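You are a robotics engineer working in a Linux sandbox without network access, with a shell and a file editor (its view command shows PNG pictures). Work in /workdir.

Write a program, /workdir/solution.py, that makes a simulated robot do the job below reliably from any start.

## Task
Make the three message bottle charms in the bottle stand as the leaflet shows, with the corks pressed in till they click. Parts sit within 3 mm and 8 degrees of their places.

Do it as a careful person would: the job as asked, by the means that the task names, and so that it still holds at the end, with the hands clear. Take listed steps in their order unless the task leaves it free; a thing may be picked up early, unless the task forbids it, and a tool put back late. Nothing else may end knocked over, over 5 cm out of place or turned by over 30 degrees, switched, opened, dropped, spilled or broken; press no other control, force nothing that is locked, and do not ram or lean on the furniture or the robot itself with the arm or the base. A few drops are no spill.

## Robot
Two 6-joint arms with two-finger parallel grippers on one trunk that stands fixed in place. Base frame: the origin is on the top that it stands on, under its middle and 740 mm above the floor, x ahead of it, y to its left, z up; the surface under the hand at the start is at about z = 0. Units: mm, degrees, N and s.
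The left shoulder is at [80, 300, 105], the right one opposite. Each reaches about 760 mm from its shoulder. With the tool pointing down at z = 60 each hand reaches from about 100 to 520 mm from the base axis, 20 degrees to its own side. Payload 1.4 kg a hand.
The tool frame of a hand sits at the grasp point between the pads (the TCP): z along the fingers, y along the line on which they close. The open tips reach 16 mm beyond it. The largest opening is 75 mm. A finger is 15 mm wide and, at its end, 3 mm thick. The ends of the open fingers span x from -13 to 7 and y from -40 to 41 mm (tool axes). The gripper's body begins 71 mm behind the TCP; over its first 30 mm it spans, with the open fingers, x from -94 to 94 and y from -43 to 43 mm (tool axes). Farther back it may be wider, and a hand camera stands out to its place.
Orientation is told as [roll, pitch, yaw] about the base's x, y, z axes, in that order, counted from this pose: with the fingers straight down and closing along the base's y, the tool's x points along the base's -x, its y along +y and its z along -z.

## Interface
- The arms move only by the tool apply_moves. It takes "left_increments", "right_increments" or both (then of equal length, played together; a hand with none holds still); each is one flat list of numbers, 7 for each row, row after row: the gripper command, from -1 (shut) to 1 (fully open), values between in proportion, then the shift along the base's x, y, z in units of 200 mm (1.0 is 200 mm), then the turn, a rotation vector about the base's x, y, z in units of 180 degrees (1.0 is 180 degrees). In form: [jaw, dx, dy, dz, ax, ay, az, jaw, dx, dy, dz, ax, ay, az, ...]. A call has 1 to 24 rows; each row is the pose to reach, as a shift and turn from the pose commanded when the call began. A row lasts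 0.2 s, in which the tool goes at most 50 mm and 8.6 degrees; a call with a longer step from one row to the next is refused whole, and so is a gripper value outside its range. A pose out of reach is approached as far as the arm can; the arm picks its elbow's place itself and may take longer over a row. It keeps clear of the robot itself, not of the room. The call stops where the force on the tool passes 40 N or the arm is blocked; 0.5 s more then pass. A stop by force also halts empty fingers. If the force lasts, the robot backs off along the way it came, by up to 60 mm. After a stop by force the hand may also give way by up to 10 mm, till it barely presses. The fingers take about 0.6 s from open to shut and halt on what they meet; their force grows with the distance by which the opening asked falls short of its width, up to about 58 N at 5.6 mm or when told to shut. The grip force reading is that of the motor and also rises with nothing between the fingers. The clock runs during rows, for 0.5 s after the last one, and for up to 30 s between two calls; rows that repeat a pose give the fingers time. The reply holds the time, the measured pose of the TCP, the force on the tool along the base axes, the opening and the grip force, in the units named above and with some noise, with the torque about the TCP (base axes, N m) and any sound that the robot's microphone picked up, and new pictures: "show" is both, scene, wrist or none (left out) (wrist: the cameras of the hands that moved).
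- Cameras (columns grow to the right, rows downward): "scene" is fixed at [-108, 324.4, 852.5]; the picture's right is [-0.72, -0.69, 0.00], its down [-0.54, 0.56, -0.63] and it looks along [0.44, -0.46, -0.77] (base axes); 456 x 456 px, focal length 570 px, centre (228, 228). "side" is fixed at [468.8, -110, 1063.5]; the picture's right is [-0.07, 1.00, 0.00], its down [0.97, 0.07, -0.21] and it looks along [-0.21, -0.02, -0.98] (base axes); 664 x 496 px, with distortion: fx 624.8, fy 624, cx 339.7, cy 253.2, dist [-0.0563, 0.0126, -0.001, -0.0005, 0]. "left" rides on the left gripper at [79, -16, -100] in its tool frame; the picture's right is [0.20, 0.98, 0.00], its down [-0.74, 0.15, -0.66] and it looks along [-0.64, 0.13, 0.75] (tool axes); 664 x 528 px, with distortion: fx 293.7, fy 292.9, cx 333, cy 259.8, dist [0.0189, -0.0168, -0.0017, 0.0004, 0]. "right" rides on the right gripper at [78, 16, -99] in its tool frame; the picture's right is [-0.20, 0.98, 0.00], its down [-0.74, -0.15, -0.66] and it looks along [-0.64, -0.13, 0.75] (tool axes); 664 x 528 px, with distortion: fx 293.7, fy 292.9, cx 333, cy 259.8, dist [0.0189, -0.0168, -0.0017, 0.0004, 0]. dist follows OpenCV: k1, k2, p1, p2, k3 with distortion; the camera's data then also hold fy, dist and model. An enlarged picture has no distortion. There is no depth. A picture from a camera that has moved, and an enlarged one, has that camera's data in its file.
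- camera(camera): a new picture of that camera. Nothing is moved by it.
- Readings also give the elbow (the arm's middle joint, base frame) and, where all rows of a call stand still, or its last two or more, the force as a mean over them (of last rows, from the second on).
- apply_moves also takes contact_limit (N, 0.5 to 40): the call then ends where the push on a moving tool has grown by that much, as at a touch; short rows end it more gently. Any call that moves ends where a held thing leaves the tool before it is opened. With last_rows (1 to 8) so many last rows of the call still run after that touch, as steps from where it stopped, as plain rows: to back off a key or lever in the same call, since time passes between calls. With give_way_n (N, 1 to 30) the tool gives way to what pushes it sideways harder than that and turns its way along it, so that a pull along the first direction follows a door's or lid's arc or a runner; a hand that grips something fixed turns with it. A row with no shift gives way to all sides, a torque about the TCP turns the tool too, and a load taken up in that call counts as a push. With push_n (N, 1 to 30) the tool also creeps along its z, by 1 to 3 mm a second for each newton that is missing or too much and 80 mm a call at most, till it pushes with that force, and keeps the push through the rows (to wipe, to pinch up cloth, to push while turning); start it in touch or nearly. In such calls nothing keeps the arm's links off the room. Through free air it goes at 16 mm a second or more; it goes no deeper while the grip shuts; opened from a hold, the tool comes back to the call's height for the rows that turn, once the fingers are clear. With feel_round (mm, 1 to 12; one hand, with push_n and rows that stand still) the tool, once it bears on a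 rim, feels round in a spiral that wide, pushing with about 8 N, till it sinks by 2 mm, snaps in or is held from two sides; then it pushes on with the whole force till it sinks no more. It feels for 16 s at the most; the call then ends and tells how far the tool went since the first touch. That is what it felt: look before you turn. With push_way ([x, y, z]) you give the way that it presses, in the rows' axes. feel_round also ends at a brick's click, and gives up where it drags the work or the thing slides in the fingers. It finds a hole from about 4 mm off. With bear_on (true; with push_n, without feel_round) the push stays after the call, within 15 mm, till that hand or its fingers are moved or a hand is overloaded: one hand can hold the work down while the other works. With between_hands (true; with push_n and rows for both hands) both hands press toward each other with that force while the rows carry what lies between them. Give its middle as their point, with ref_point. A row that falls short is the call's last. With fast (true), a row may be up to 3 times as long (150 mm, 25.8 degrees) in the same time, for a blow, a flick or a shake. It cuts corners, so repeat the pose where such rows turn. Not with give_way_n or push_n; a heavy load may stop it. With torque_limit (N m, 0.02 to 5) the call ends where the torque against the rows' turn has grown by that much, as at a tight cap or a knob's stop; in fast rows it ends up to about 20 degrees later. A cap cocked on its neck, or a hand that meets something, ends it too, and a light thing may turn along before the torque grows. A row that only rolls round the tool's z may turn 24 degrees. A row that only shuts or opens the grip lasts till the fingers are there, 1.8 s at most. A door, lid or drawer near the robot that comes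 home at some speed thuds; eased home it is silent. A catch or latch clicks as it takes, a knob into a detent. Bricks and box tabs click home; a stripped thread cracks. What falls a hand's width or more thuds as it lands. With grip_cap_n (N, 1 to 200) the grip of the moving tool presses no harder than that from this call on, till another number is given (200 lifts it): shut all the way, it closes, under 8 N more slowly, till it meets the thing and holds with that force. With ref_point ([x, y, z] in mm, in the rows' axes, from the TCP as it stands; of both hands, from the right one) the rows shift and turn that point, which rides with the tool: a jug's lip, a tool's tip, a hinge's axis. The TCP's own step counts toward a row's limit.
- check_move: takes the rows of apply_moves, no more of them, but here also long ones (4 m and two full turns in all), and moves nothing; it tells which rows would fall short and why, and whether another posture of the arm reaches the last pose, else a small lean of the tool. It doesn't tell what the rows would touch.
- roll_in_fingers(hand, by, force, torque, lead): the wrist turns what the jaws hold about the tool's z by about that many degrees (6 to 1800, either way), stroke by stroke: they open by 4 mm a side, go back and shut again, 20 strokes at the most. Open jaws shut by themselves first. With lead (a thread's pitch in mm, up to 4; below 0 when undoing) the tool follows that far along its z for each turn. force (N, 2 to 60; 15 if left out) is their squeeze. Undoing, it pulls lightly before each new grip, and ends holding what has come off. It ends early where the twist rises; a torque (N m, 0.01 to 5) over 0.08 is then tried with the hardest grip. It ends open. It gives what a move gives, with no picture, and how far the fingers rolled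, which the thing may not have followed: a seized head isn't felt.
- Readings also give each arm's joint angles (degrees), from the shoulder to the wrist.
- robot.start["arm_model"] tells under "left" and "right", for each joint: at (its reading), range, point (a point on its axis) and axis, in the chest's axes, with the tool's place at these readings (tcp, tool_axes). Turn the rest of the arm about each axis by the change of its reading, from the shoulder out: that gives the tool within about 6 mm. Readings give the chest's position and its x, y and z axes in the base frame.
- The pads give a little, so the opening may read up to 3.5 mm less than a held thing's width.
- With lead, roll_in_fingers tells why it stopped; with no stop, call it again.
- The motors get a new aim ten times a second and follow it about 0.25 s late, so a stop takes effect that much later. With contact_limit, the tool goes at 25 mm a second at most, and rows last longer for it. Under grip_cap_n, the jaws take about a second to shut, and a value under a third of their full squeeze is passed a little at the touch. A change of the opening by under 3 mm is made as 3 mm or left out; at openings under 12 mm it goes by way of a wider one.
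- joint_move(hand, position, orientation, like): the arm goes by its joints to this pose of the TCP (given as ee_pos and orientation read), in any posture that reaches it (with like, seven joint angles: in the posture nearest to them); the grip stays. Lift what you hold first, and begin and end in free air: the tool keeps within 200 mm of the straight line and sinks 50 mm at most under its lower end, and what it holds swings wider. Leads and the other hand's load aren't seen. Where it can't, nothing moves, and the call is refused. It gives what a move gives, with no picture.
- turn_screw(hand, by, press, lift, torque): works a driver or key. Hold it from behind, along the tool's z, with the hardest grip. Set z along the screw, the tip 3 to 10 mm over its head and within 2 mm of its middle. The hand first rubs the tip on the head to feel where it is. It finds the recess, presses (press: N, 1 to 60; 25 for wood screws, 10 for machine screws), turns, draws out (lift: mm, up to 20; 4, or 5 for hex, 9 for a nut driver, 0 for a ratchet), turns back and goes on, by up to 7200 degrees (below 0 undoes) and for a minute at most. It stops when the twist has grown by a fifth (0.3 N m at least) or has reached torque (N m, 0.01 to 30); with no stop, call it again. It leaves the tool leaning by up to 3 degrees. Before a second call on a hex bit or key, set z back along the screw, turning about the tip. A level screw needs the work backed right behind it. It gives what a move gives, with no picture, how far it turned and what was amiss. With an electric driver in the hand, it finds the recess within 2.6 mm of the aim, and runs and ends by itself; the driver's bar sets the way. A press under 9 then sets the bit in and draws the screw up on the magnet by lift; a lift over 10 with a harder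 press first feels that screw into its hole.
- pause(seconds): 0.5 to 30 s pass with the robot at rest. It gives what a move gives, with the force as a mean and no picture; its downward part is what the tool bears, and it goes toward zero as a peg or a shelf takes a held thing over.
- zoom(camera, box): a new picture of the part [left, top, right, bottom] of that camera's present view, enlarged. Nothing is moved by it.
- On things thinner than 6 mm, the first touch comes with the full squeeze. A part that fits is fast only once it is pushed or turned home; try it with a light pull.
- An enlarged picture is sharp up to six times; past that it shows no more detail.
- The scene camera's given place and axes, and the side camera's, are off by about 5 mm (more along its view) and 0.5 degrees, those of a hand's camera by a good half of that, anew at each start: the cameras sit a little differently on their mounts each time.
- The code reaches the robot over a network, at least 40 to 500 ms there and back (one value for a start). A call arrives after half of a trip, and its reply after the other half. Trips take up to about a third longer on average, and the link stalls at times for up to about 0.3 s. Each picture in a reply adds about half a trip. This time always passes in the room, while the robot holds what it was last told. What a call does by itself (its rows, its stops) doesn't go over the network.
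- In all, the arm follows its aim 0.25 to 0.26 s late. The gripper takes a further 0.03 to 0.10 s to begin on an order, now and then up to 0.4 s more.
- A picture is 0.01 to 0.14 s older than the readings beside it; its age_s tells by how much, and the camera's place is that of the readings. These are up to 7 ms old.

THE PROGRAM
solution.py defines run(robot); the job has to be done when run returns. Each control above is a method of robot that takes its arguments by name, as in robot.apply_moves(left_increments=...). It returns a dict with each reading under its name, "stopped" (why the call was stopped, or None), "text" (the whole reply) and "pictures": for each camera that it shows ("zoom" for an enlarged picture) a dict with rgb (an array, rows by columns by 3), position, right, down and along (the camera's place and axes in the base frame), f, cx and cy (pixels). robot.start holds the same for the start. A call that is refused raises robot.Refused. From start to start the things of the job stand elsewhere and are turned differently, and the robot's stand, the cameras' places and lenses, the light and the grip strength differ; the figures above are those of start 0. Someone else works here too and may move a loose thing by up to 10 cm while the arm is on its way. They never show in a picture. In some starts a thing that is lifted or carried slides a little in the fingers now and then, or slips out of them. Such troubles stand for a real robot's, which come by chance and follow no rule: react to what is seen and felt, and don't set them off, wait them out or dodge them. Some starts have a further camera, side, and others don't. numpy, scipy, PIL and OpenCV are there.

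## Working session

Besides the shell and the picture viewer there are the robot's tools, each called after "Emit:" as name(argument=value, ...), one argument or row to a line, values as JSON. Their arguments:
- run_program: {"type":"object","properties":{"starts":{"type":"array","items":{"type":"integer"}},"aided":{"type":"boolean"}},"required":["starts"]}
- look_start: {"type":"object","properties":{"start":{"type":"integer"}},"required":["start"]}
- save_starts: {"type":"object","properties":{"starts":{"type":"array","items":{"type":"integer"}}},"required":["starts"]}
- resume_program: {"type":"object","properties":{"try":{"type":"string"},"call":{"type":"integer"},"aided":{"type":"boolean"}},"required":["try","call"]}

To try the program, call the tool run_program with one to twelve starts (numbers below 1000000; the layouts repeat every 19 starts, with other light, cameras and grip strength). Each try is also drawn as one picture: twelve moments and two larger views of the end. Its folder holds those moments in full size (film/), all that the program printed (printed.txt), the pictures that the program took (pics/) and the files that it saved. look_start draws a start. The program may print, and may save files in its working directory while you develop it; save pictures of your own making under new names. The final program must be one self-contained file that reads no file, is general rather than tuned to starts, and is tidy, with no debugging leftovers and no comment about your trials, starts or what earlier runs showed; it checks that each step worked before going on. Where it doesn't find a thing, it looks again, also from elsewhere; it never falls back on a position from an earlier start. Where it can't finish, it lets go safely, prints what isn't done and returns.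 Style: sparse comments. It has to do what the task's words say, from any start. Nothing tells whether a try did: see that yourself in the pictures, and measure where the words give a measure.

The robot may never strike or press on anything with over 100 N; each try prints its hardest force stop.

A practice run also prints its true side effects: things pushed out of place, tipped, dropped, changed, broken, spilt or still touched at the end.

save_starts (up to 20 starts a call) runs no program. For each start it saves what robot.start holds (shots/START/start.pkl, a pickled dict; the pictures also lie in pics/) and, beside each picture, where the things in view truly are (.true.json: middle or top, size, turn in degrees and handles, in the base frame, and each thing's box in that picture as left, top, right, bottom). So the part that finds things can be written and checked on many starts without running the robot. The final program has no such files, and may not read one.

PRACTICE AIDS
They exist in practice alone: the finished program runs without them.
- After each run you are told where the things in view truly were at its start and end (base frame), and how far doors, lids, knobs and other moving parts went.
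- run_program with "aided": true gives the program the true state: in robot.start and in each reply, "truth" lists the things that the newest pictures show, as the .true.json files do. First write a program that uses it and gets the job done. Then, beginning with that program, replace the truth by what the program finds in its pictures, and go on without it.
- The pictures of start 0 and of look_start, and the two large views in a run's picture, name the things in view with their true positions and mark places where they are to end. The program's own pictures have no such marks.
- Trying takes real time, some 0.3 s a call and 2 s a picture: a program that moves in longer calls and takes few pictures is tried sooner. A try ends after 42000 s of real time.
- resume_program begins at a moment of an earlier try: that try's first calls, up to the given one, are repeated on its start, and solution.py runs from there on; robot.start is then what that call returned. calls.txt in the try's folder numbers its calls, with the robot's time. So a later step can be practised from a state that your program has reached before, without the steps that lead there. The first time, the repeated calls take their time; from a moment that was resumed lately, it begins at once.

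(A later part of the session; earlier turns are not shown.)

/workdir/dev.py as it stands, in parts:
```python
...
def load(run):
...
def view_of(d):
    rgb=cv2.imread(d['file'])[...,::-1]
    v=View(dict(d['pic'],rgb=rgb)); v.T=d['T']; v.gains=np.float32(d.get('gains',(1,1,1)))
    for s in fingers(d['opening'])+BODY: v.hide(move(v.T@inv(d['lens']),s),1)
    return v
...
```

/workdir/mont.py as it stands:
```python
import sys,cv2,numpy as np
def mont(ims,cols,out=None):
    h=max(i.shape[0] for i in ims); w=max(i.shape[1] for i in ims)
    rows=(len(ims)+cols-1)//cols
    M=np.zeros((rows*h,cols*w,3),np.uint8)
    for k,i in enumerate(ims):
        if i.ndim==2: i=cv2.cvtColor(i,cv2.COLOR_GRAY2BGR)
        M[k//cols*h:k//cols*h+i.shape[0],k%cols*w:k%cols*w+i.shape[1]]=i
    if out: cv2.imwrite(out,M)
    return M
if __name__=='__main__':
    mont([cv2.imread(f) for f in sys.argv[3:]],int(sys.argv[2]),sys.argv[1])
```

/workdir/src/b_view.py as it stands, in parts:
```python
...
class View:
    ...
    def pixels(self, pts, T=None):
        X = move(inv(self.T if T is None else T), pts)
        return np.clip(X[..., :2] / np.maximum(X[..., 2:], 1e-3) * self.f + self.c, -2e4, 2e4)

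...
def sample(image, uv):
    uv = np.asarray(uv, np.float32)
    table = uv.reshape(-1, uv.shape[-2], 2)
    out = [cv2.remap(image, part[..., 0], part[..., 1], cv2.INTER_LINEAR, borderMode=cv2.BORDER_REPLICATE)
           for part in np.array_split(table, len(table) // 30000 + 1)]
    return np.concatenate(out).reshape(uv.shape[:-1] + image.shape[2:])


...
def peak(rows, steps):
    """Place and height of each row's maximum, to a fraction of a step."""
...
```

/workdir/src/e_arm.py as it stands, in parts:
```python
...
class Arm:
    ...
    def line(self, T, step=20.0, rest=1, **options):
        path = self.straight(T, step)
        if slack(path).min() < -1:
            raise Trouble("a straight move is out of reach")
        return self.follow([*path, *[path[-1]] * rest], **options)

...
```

View /workdir/v/a.png

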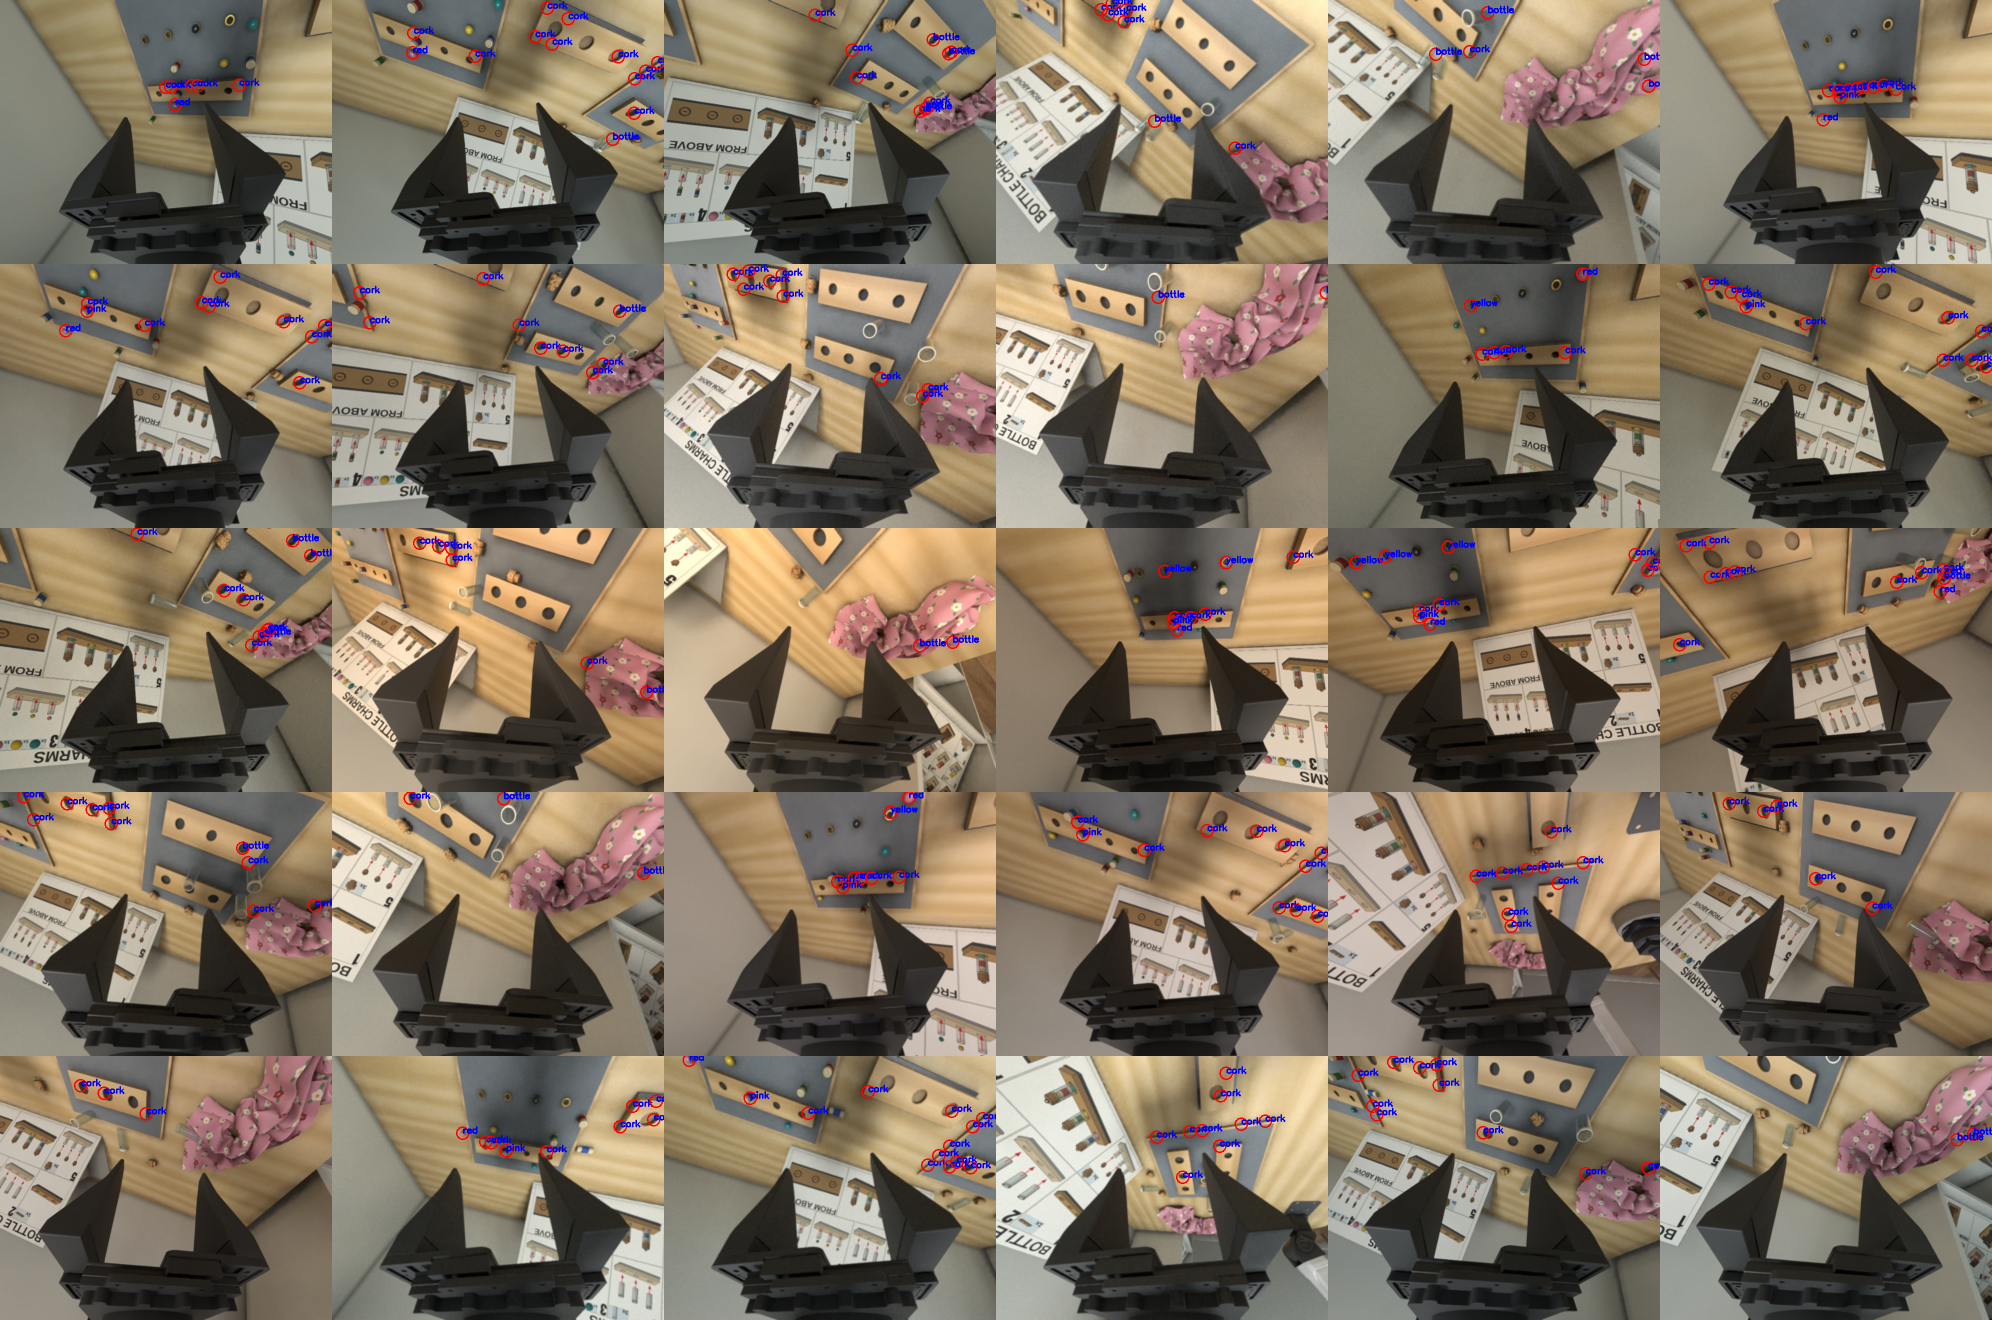

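```bash
cd /workdir && cat > t16.py <<'E'
from dev import *
runs='009_start29 009_start30 009_start37 009_start26 009_start33 009_start34 008_start13 007_start0 007_start9'.split()
ims=[]; out=[]
for run in runs:
    V=load(run)
    for hand in('right','left'):
        W=[d for d in V if d['hand']==hand and d['tag'] in('wide','survey') and d['opening']>74]
        v=view_of(W[-1]); v.rgb=np.percentile([view_of(d).rgb for d in W[:8]],70,axis=0).astype(np.float32); v.T=W[-1]['lens']; row=[]
        for s in(-1,1):
            Y,Z=np.meshgrid(np.arange(-6,10,.1),np.arange(22,0,-.1))
            im=sample(v.rgb,v.pixels(np.dstack([0*Y+6.5,s*(37.55+Y),Z])))
            g=im[...,0]; 
            def edge(p,x,sign):
                d=sign*np.gradient(cv2.GaussianBlur(p[None],(0,0),2)[0]); return peak(d[None],x)[0][0]
            row+=[edge(g[:,70:80].mean(1),Z[:,0],-1),edge(g[85:105].mean(0),Y[0],-1),edge(g[85:105].mean(0),Y[0],1)]
            im=np.clip(im[...,::-1],0,255).astype(np.uint8).copy(); cv2.line(im,(60,0),(60,300),(0,255,255)); cv2.line(im,(0,60),(300,60),(0,255,255)); ims.append(im)
        print(run,hand,len(W),np.array(row)); out.append(row)
out=np.array(out); print(out[::2].mean(0),out[::2].std(0)); print(out[1::2].mean(0),out[1::2].std(0))
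mont(ims[:24],12,'v/a.png')
E
python3 t16.py
```

```text
009_start29 right 15 [15.62 -1.97  2.58 15.37 -0.34  3.44]
009_start29 left 10 [12.78  0.14  3.   13.07 -1.22  2.17]
009_start30 right 15 [14.89 -1.88  2.25 14.49 -0.15  3.21]
009_start30 left 12 [15.37 -0.48  3.28 15.9  -1.55  3.32]
009_start37 right 14 [15.4  -1.86  2.53 14.96 -0.23  3.4 ]
009_start37 left 12 [15.44 -0.35  3.35 15.6  -1.65  3.05]
009_start26 right 9 [14.58 -1.45  2.71 15.45 -0.76  2.88]
009_start26 left 18 [15.62 -0.72  2.96 15.54 -1.64  2.75]
009_start33 right 14 [14.96 -1.44  5.05 14.32 -0.13  3.19]
009_start33 left 12 [13.3   0.14  3.08 14.04 -1.34  2.42]
009_start34 right 10 [14.52 -1.7   2.28 14.05  0.05  3.37]
009_start34 left 18 [13.94 -0.42  2.8  21.24 -1.17  2.44]Traceback (most recent call last):
  File "/workdir/t16.py", line 8, in <module>
    v=view_of(W[-1]); v.rgb=np.percentile([view_of(d).rgb for d in W[:8]],70,axis=0).astype(np.float32); v.T=W[-1]['lens']; row=[]
                            ~~~~~~~~~~~~~^^^^^^^^^^^^^^^^^^^^^^^^^^^^^^^^^^^^^^^^^^^
    a = np.asanyarray(a)
ValueError: setting an array element with a sequence. The requested array has an inhomogeneous shape after 1 dimensions. The detected shape was (8,) + inhomogeneous part.
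```

View /workdir/v/a.png

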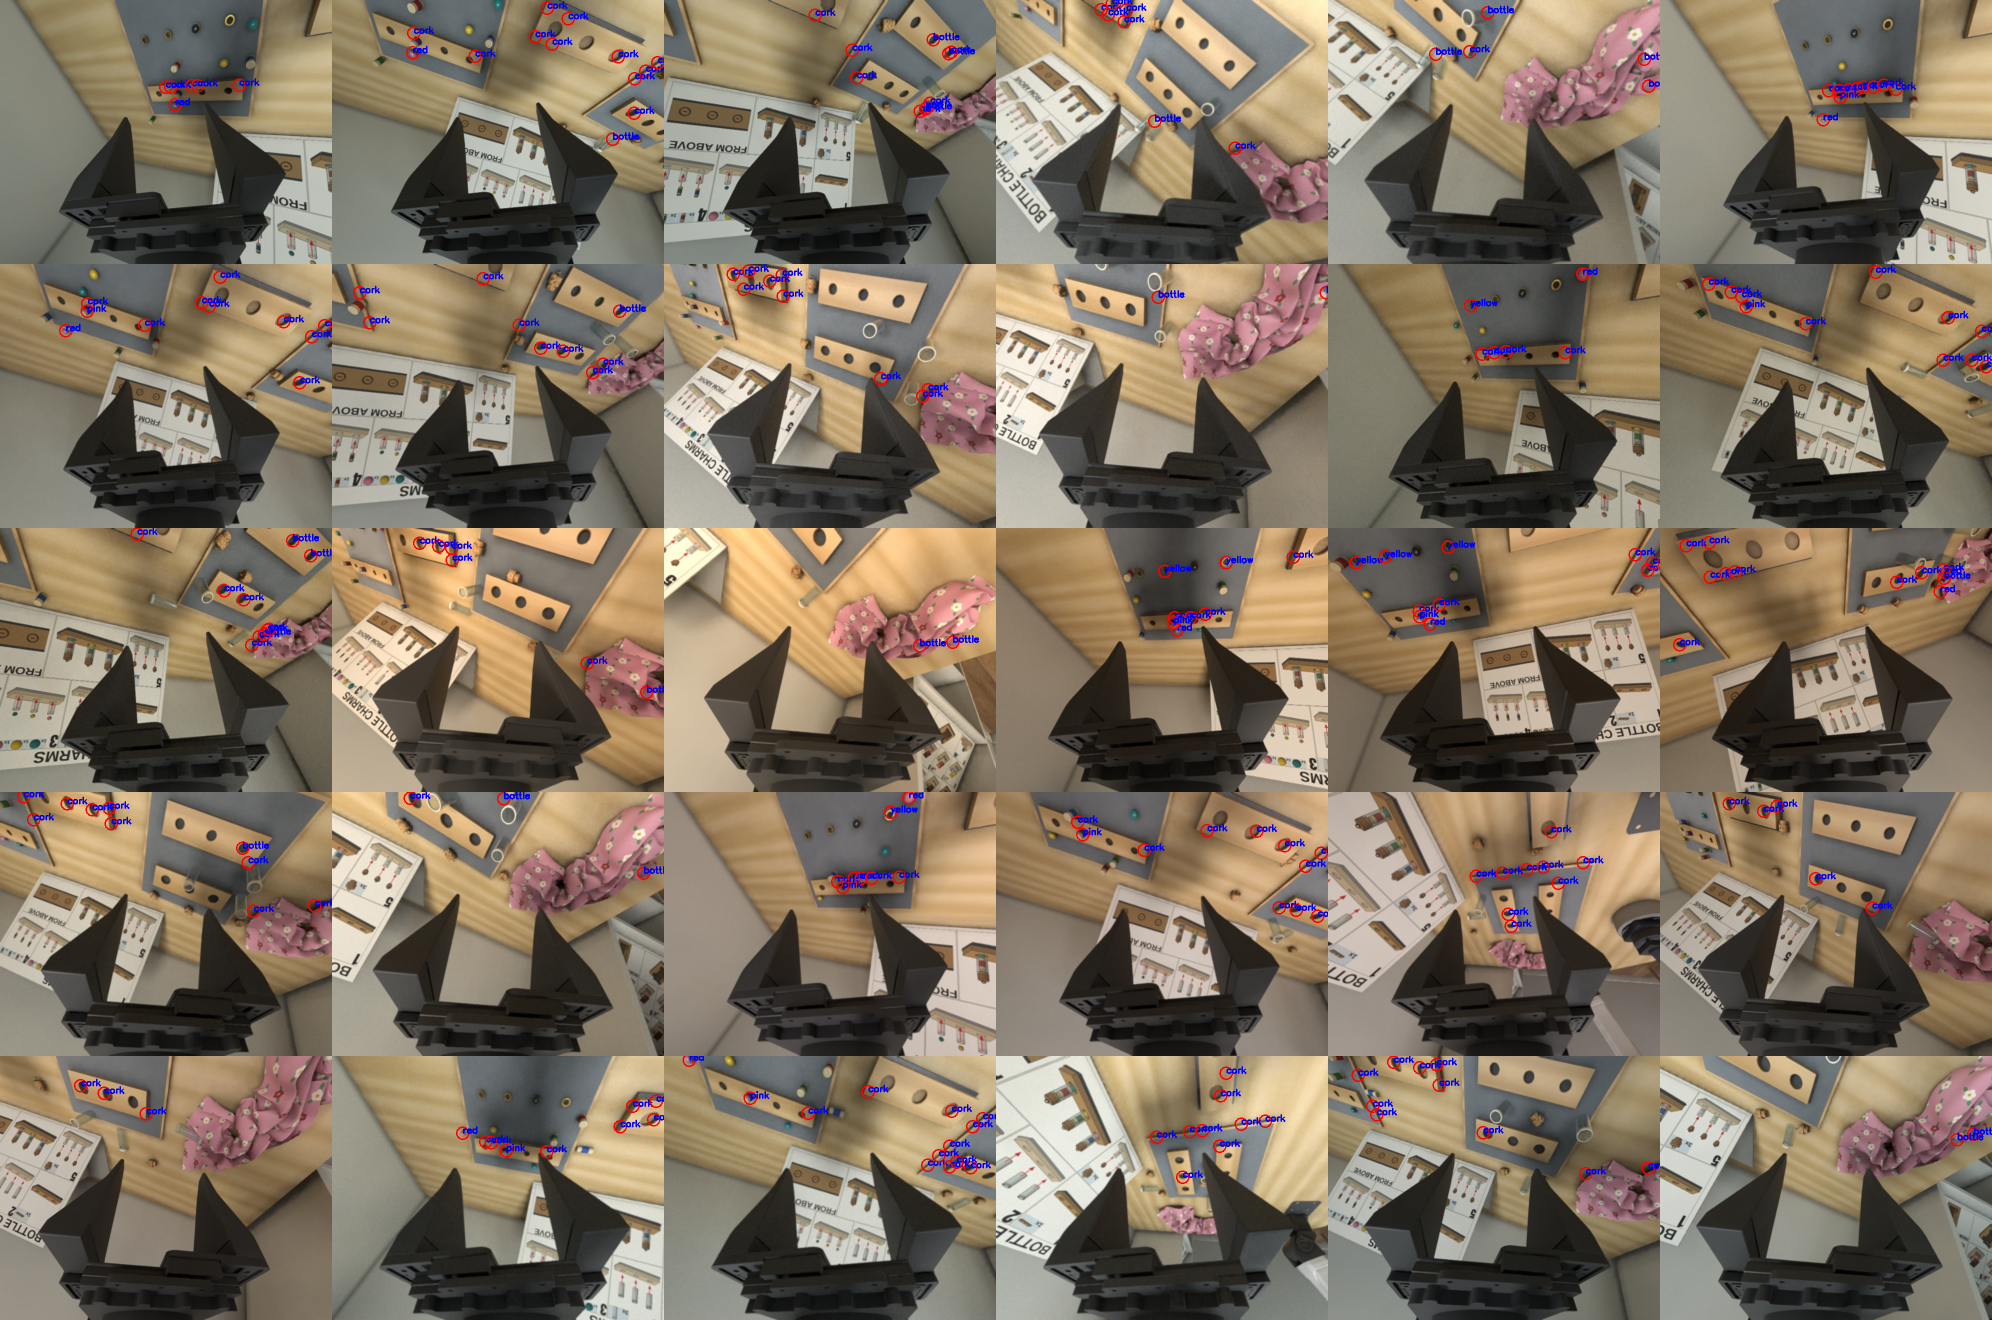

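```bash
cd /workdir; ls; ls src runs; wc -l src/*
```

```text
__pycache__
build.sh
dev.py
fake.py
mont.py
old_geom.py
old_view.py
pics
runs
shots
solution.py
src
start0
t1.py
t10.py
t11.py
t12.py
t13.py
t14.py
t15.py
t16.py
t2.py
t3.py
t4.py
t5.py
t6.py
t7.py
t8.py
t9.py
tab.py
v
runs:
002_start1
003_start0
004_start1
005_start1
005_start8
006_start1
007_start0
007_start9
008_start13
009_start26
009_start29
009_start30
009_start33
009_start34
009_start37

src:
a_geom.py
b_view.py
c_room.py
d_parts.py
e_arm.py
f_cell.py
x_collect.py
x_dev.py
x_exp.py
x_fing.py
  177 src/a_geom.py
   91 src/b_view.py
  295 src/c_room.py
  406 src/d_parts.py
  194 src/e_arm.py
  180 src/f_cell.py
   45 src/x_collect.py
   43 src/x_dev.py
   42 src/x_exp.py
   49 src/x_fing.py
 1522 total
```

```bash
cd /workdir; cat src/a_geom.py src/b_view.py
```

```text
import functools
import math

import cv2
import numpy as np
from scipy.spatial.transform import Rotation

EX, EY, EZ = np.eye(3)


class Trouble(Exception):
    """A step did not work out."""


# ---------------------------------------------------------------- geometry

def norm(v):
    return np.linalg.norm(v, axis=-1)


def unit(v):
    v = np.asarray(v, float)
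    return v / np.maximum(norm(v), 1e-12)[..., None]


def turn(axis, degrees):
    """Rotation matrices about one axis, for one angle or many."""
    x, y, z = unit(axis)
    K = np.array([[0, -z, y], [z, 0, -x], [-y, x, 0]])
    a = np.radians(degrees)[..., None, None]
    return np.eye(3) + np.sin(a) * K + (1 - np.cos(a)) * (K @ K)


def rot(degrees):
    return cv2.Rodrigues(np.radians(np.asarray(degrees, float)))[0]


def rotvec(R):
    return Rotation.from_matrix(R).as_rotvec(degrees=True)


def pose(R=None, p=(0, 0, 0)):
    R, p = np.eye(3) if R is None else R, np.asarray(p, float)
    T = np.zeros(np.broadcast_shapes(R.shape[:-2], p.shape[:-1]) + (4, 4))
    T[..., :3, :3], T[..., :3, 3], T[..., 3, 3] = R, p, 1
    return T


def shift(p):
    return pose(None, p)


def nudge(six):
    return pose(rot(six[3:]), six[:3])


def inv(T):
    R = np.swapaxes(T[..., :3, :3], -1, -2)
    return pose(R, -(R @ T[..., :3, 3:])[..., 0])


def move(T, pts):
    pts = np.asarray(pts, float)
    if T.ndim == 2:
        return pts @ T[:3, :3].T + T[:3, 3]
    return pts @ np.swapaxes(T[:, :3, :3], 1, 2) + T[:, None, :3, 3]


def gap(A, B):
    """Distance and angle between two poses."""
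    return norm(A[:3, 3] - B[:3, 3]), norm(rotvec(A[:3, :3].T @ B[:3, :3]))


def blend(A, B, t):
    return pose(rot(t * rotvec(B[:3, :3] @ A[:3, :3].T)) @ A[:3, :3], A[:3, 3] + t * (B[:3, 3] - A[:3, 3]))


def flat(x, y, yaw, z=0.0):
    return pose(turn(EZ, yaw), (x, y, z))


def wrap(a, period=360.0):
    return (a + period / 2) % period - period / 2


def heading(v):
    return np.degrees(np.arctan2(v[..., 1], v[..., 0]))


def bearing(degrees):
    a = np.radians(degrees)
    return np.stack([np.cos(a), np.sin(a), 0 * a], axis=-1)


def angle(a, b):
    return np.degrees(np.arccos(np.clip((unit(a) * unit(b)).sum(-1), -1, 1)))


def grid(*axes):
    return np.stack(np.meshgrid(*axes, indexing="ij"), axis=-1).reshape(-1, len(axes)).astype(float)


def slope(f, x, h=1e-3):
    """Value and Jacobian of f at x."""
    y = f(x)
    return y, np.array([(f(x + d) - y) / h for d in np.eye(len(x)) * h]).T


# ---------------------------------------------------------------- kinematics

# The arm with all joints at zero, from the foot of its first axis.
AXES = np.array([EZ, EY, EY, EY, -EZ, EX])
PIVOTS = np.array([[0, 0, 0], [20, 0, 105], [20, 0, 369], [265, 0, 429], [339, 0, 429], [339, 0, 429.0]])
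TOOL = pose(np.array([-EZ, EY, EX]).T, (505.3, 0, 385))
CENTRES = np.array([[0, 0, 60], [20, 0, 237], [150, 0, 420], [330, 0, 460], [360, 0, 429], [440, 0, 425.0]])
MASSES = np.array([0, 1.4, 1.0, 0.45, 0.4, 0.7])
LOW = np.array([-140, -86, -86, -87, -86, -117.0])
HIGH = np.array([140, 116, 83, 87, 86, 117.0])
DOWN = np.diag([-1.0, 1.0, -1.0])


def links(q):
    q = np.asarray(q, float)
    T, out = np.eye(4), []
    for k, (axis, point) in enumerate(zip(AXES, PIVOTS)):
        R = turn(axis, q[..., k])
        T = T @ pose(R, point - R @ point)
        out.append(T)
    return out


def fk(q):
    return links(q)[-1] @ TOOL


def ik(T):
    """Joint angles for tool poses, limits unchecked; NaN where out of reach."""
    x, z = T[..., :3, 0], T[..., :3, 2]
    w = T[..., :3, 3] - 166.3 * z - 44 * x
    q1 = heading(w)
    out, side = bearing(q1), bearing(q1 + 90)
    q5 = -np.arcsin(np.clip((z * side).sum(-1), -1, 1))
    pitch = np.arctan2(-z[..., 2], (z * out).sum(-1))
    r, h = (w * out).sum(-1) - 74 * np.cos(pitch) - 20, w[..., 2] + 74 * np.sin(pitch) - 105
    upper, fore, d = 264.0, math.hypot(245, 60), np.hypot(r, h)
    d = np.where((d > 110) & (d < upper + fore - 0.5), d, np.nan)
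    q2 = np.arctan2(r, h) - np.arccos((upper ** 2 + d ** 2 - fore ** 2) / (2 * upper * d))
    q23 = np.arctan2(upper * np.cos(q2) - h, r - upper * np.sin(q2)) + math.atan2(60, 245)
    under = -np.sin(pitch)[..., None] * out - np.cos(pitch)[..., None] * EZ
    q6 = np.arctan2((np.cross(under, x) * z).sum(-1), (under * x).sum(-1))
    return np.degrees(np.stack([np.radians(q1), q2, q23 - q2, pitch - q23, q5, q6], axis=-1))


def slack(q):
    """Degrees left to the nearest joint limit."""
    return np.nan_to_num(np.minimum(q - LOW, HIGH - q).min(-1), nan=-99.0)


def loads(q):
    """Torque of the arm's weight on each joint, in N m."""
    frames = links(q)
    moment, mass, out = 0.0, 0.0, []
    for T, axis, point, centre, m in reversed(list(zip(frames, AXES, PIVOTS, CENTRES, MASSES))):
        moment, mass = moment + m * (T[..., :3, :3] @ centre + T[..., :3, 3]), mass + m
        lever = moment - mass * (T[..., :3, :3] @ point + T[..., :3, 3])
        out.append((np.cross(lever, -9.81e-3 * EZ) * (T[..., :3, :3] @ axis)).sum(-1))
    return np.stack(out[::-1], axis=-1)


def read_pose(reply, hand):
    R = Rotation.from_euler("xyz", reply[hand + "_orientation"], degrees=True).as_matrix()
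    return pose(R @ DOWN, reply[hand + "_ee_pos"])


def tool_frame(yaw, lean=0.0, side=0.0):
    """Tool axes; a positive lean lowers the camera's side of the hand."""
    return turn(EZ, yaw) @ turn(EX, side) @ turn(EY, np.negative(lean)) @ DOWN


# ---------------------------------------------------------------- pictures

class View:
    """An undistorted picture with its pinhole model and its pose T in the room."""

    def __init__(self, pic):
        rgb = np.ascontiguousarray(pic["rgb"])
        self.f = float(pic["f"])
        self.c = np.array([pic["cx"], pic["cy"]]) - 0.5
        self.size = np.array(rgb.shape[1::-1])
        if pic.get("dist") is not None:
            K = np.array([[self.f, 0, self.c[0]], [0, pic.get("fy", self.f), self.c[1]], [0, 0, 1]])
            even = K.copy()
            even[1, 1] = self.f
            maps = cv2.initUndistortRectifyMap(K, np.asarray(pic["dist"], float), None, even, rgb.shape[1::-1], cv2.CV_32FC1)
            rgb = cv2.remap(rgb, *maps, cv2.INTER_CUBIC, borderMode=cv2.BORDER_REPLICATE)
        self.rgb = cv2.GaussianBlur(rgb.astype(np.float32), (0, 0), 0.7)
        axes = np.array([pic["right"], pic["down"], pic["along"]], float).T
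        self.told = self.T = pose(Rotation.from_matrix(axes).as_matrix(), pic["position"])
        self.free = np.ones(rgb.shape[:2], np.uint8)
        self.gains = np.ones(3, np.float32)

    @property
    def eye(self):
        return self.T[:3, 3]

    def pixels(self, pts, T=None):
        X = move(inv(self.T if T is None else T), pts)
        return np.clip(X[..., :2] / np.maximum(X[..., 2:], 1e-3) * self.f + self.c, -2e4, 2e4)

    def rays(self, uv):
        d = (np.asarray(uv, float) - self.c) / self.f
        return unit(np.concatenate([d, np.ones_like(d[..., :1])], axis=-1) @ self.T[:3, :3].T)

    def on_plane(self, uv, z):
        d = self.rays(uv)
        return self.eye + d * ((z - self.eye[2]) / np.minimum(d[..., 2:], -1e-3))

    def sees(self, uv, margin=2):
        inside = ((uv >= margin) & (uv <= self.size - 1 - margin)).all(axis=-1)
        ij = np.clip(np.round(uv), 0, self.size - 1).astype(int)
        return inside & (self.free[ij[..., 1], ij[..., 0]] > 0)

    def hide(self, pts, grow=0.0):
        """Marks the outline of a convex solid as hidden, grown by some mm."""
        X = move(inv(self.T), pts)
        X = X[X[:, 2] > 8]
        if len(X) > 2:
            uv = X[:, :2] / X[:, 2:] * self.f + self.c
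            uv = (uv[:, None] + bearing(np.arange(0, 360, 45))[:, :2] * (grow * self.f / X[:, 2])[:, None, None])
            cv2.fillConvexPoly(self.free, cv2.convexHull(np.round(uv).astype(np.int32).reshape(-1, 2)), 0)

    def from_above(self, low, high, step, z):
        """The picture laid on a level plane: colours, where they count, and the places."""
        xs, ys = np.meshgrid(np.arange(low[0], high[0], step), np.arange(low[1], high[1], step))
        pts = np.dstack([xs, ys, np.full(xs.shape, float(z))])
        uv = self.pixels(pts)
        blur = 0.4 * step * self.f / (self.eye[2] - z)
        image = cv2.GaussianBlur(self.rgb, (0, 0), blur) if blur > 0.8 else self.rgb
        return sample(image, uv), self.sees(uv) & (unit(pts - self.eye)[..., 2] < -0.4), pts


def sample(image, uv):
    uv = np.asarray(uv, np.float32)
    table = uv.reshape(-1, uv.shape[-2], 2)
    out = [cv2.remap(image, part[..., 0], part[..., 1], cv2.INTER_LINEAR, borderMode=cv2.BORDER_REPLICATE)
           for part in np.array_split(table, len(table) // 30000 + 1)]
    return np.concatenate(out).reshape(uv.shape[:-1] + image.shape[2:])


def blueness(rgb):
    return np.log((rgb[..., 2] + 8) / (rgb[..., 0] + 8))


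def peak(rows, steps):
    """Place and height of each row's maximum, to a fraction of a step."""
    k = rows.argmax(1)
    inner = (k > 0) & (k < rows.shape[1] - 1)
    k = np.clip(k, 1, rows.shape[1] - 2)
    a, b, c = (rows[np.arange(len(k)), k + d] for d in (-1, 0, 1))
    fraction = np.clip(0.5 * (a - c) / np.minimum(a - 2 * b + c, -1e-6), -1, 1)
    return steps[k] + fraction * (steps[1] - steps[0]), b * inner


def image_normals(view, pts, along, out, T=None):
    uv = view.pixels(pts, T)
    t = view.pixels(pts + 0.2 * along, T) - uv
    n = unit(np.stack([-t[:, 1], t[:, 0]], axis=1))
    return uv, n * np.where(((view.pixels(pts + 0.2 * out, T) - uv) * n).sum(1) < 0, -1, 1)[:, None]
```

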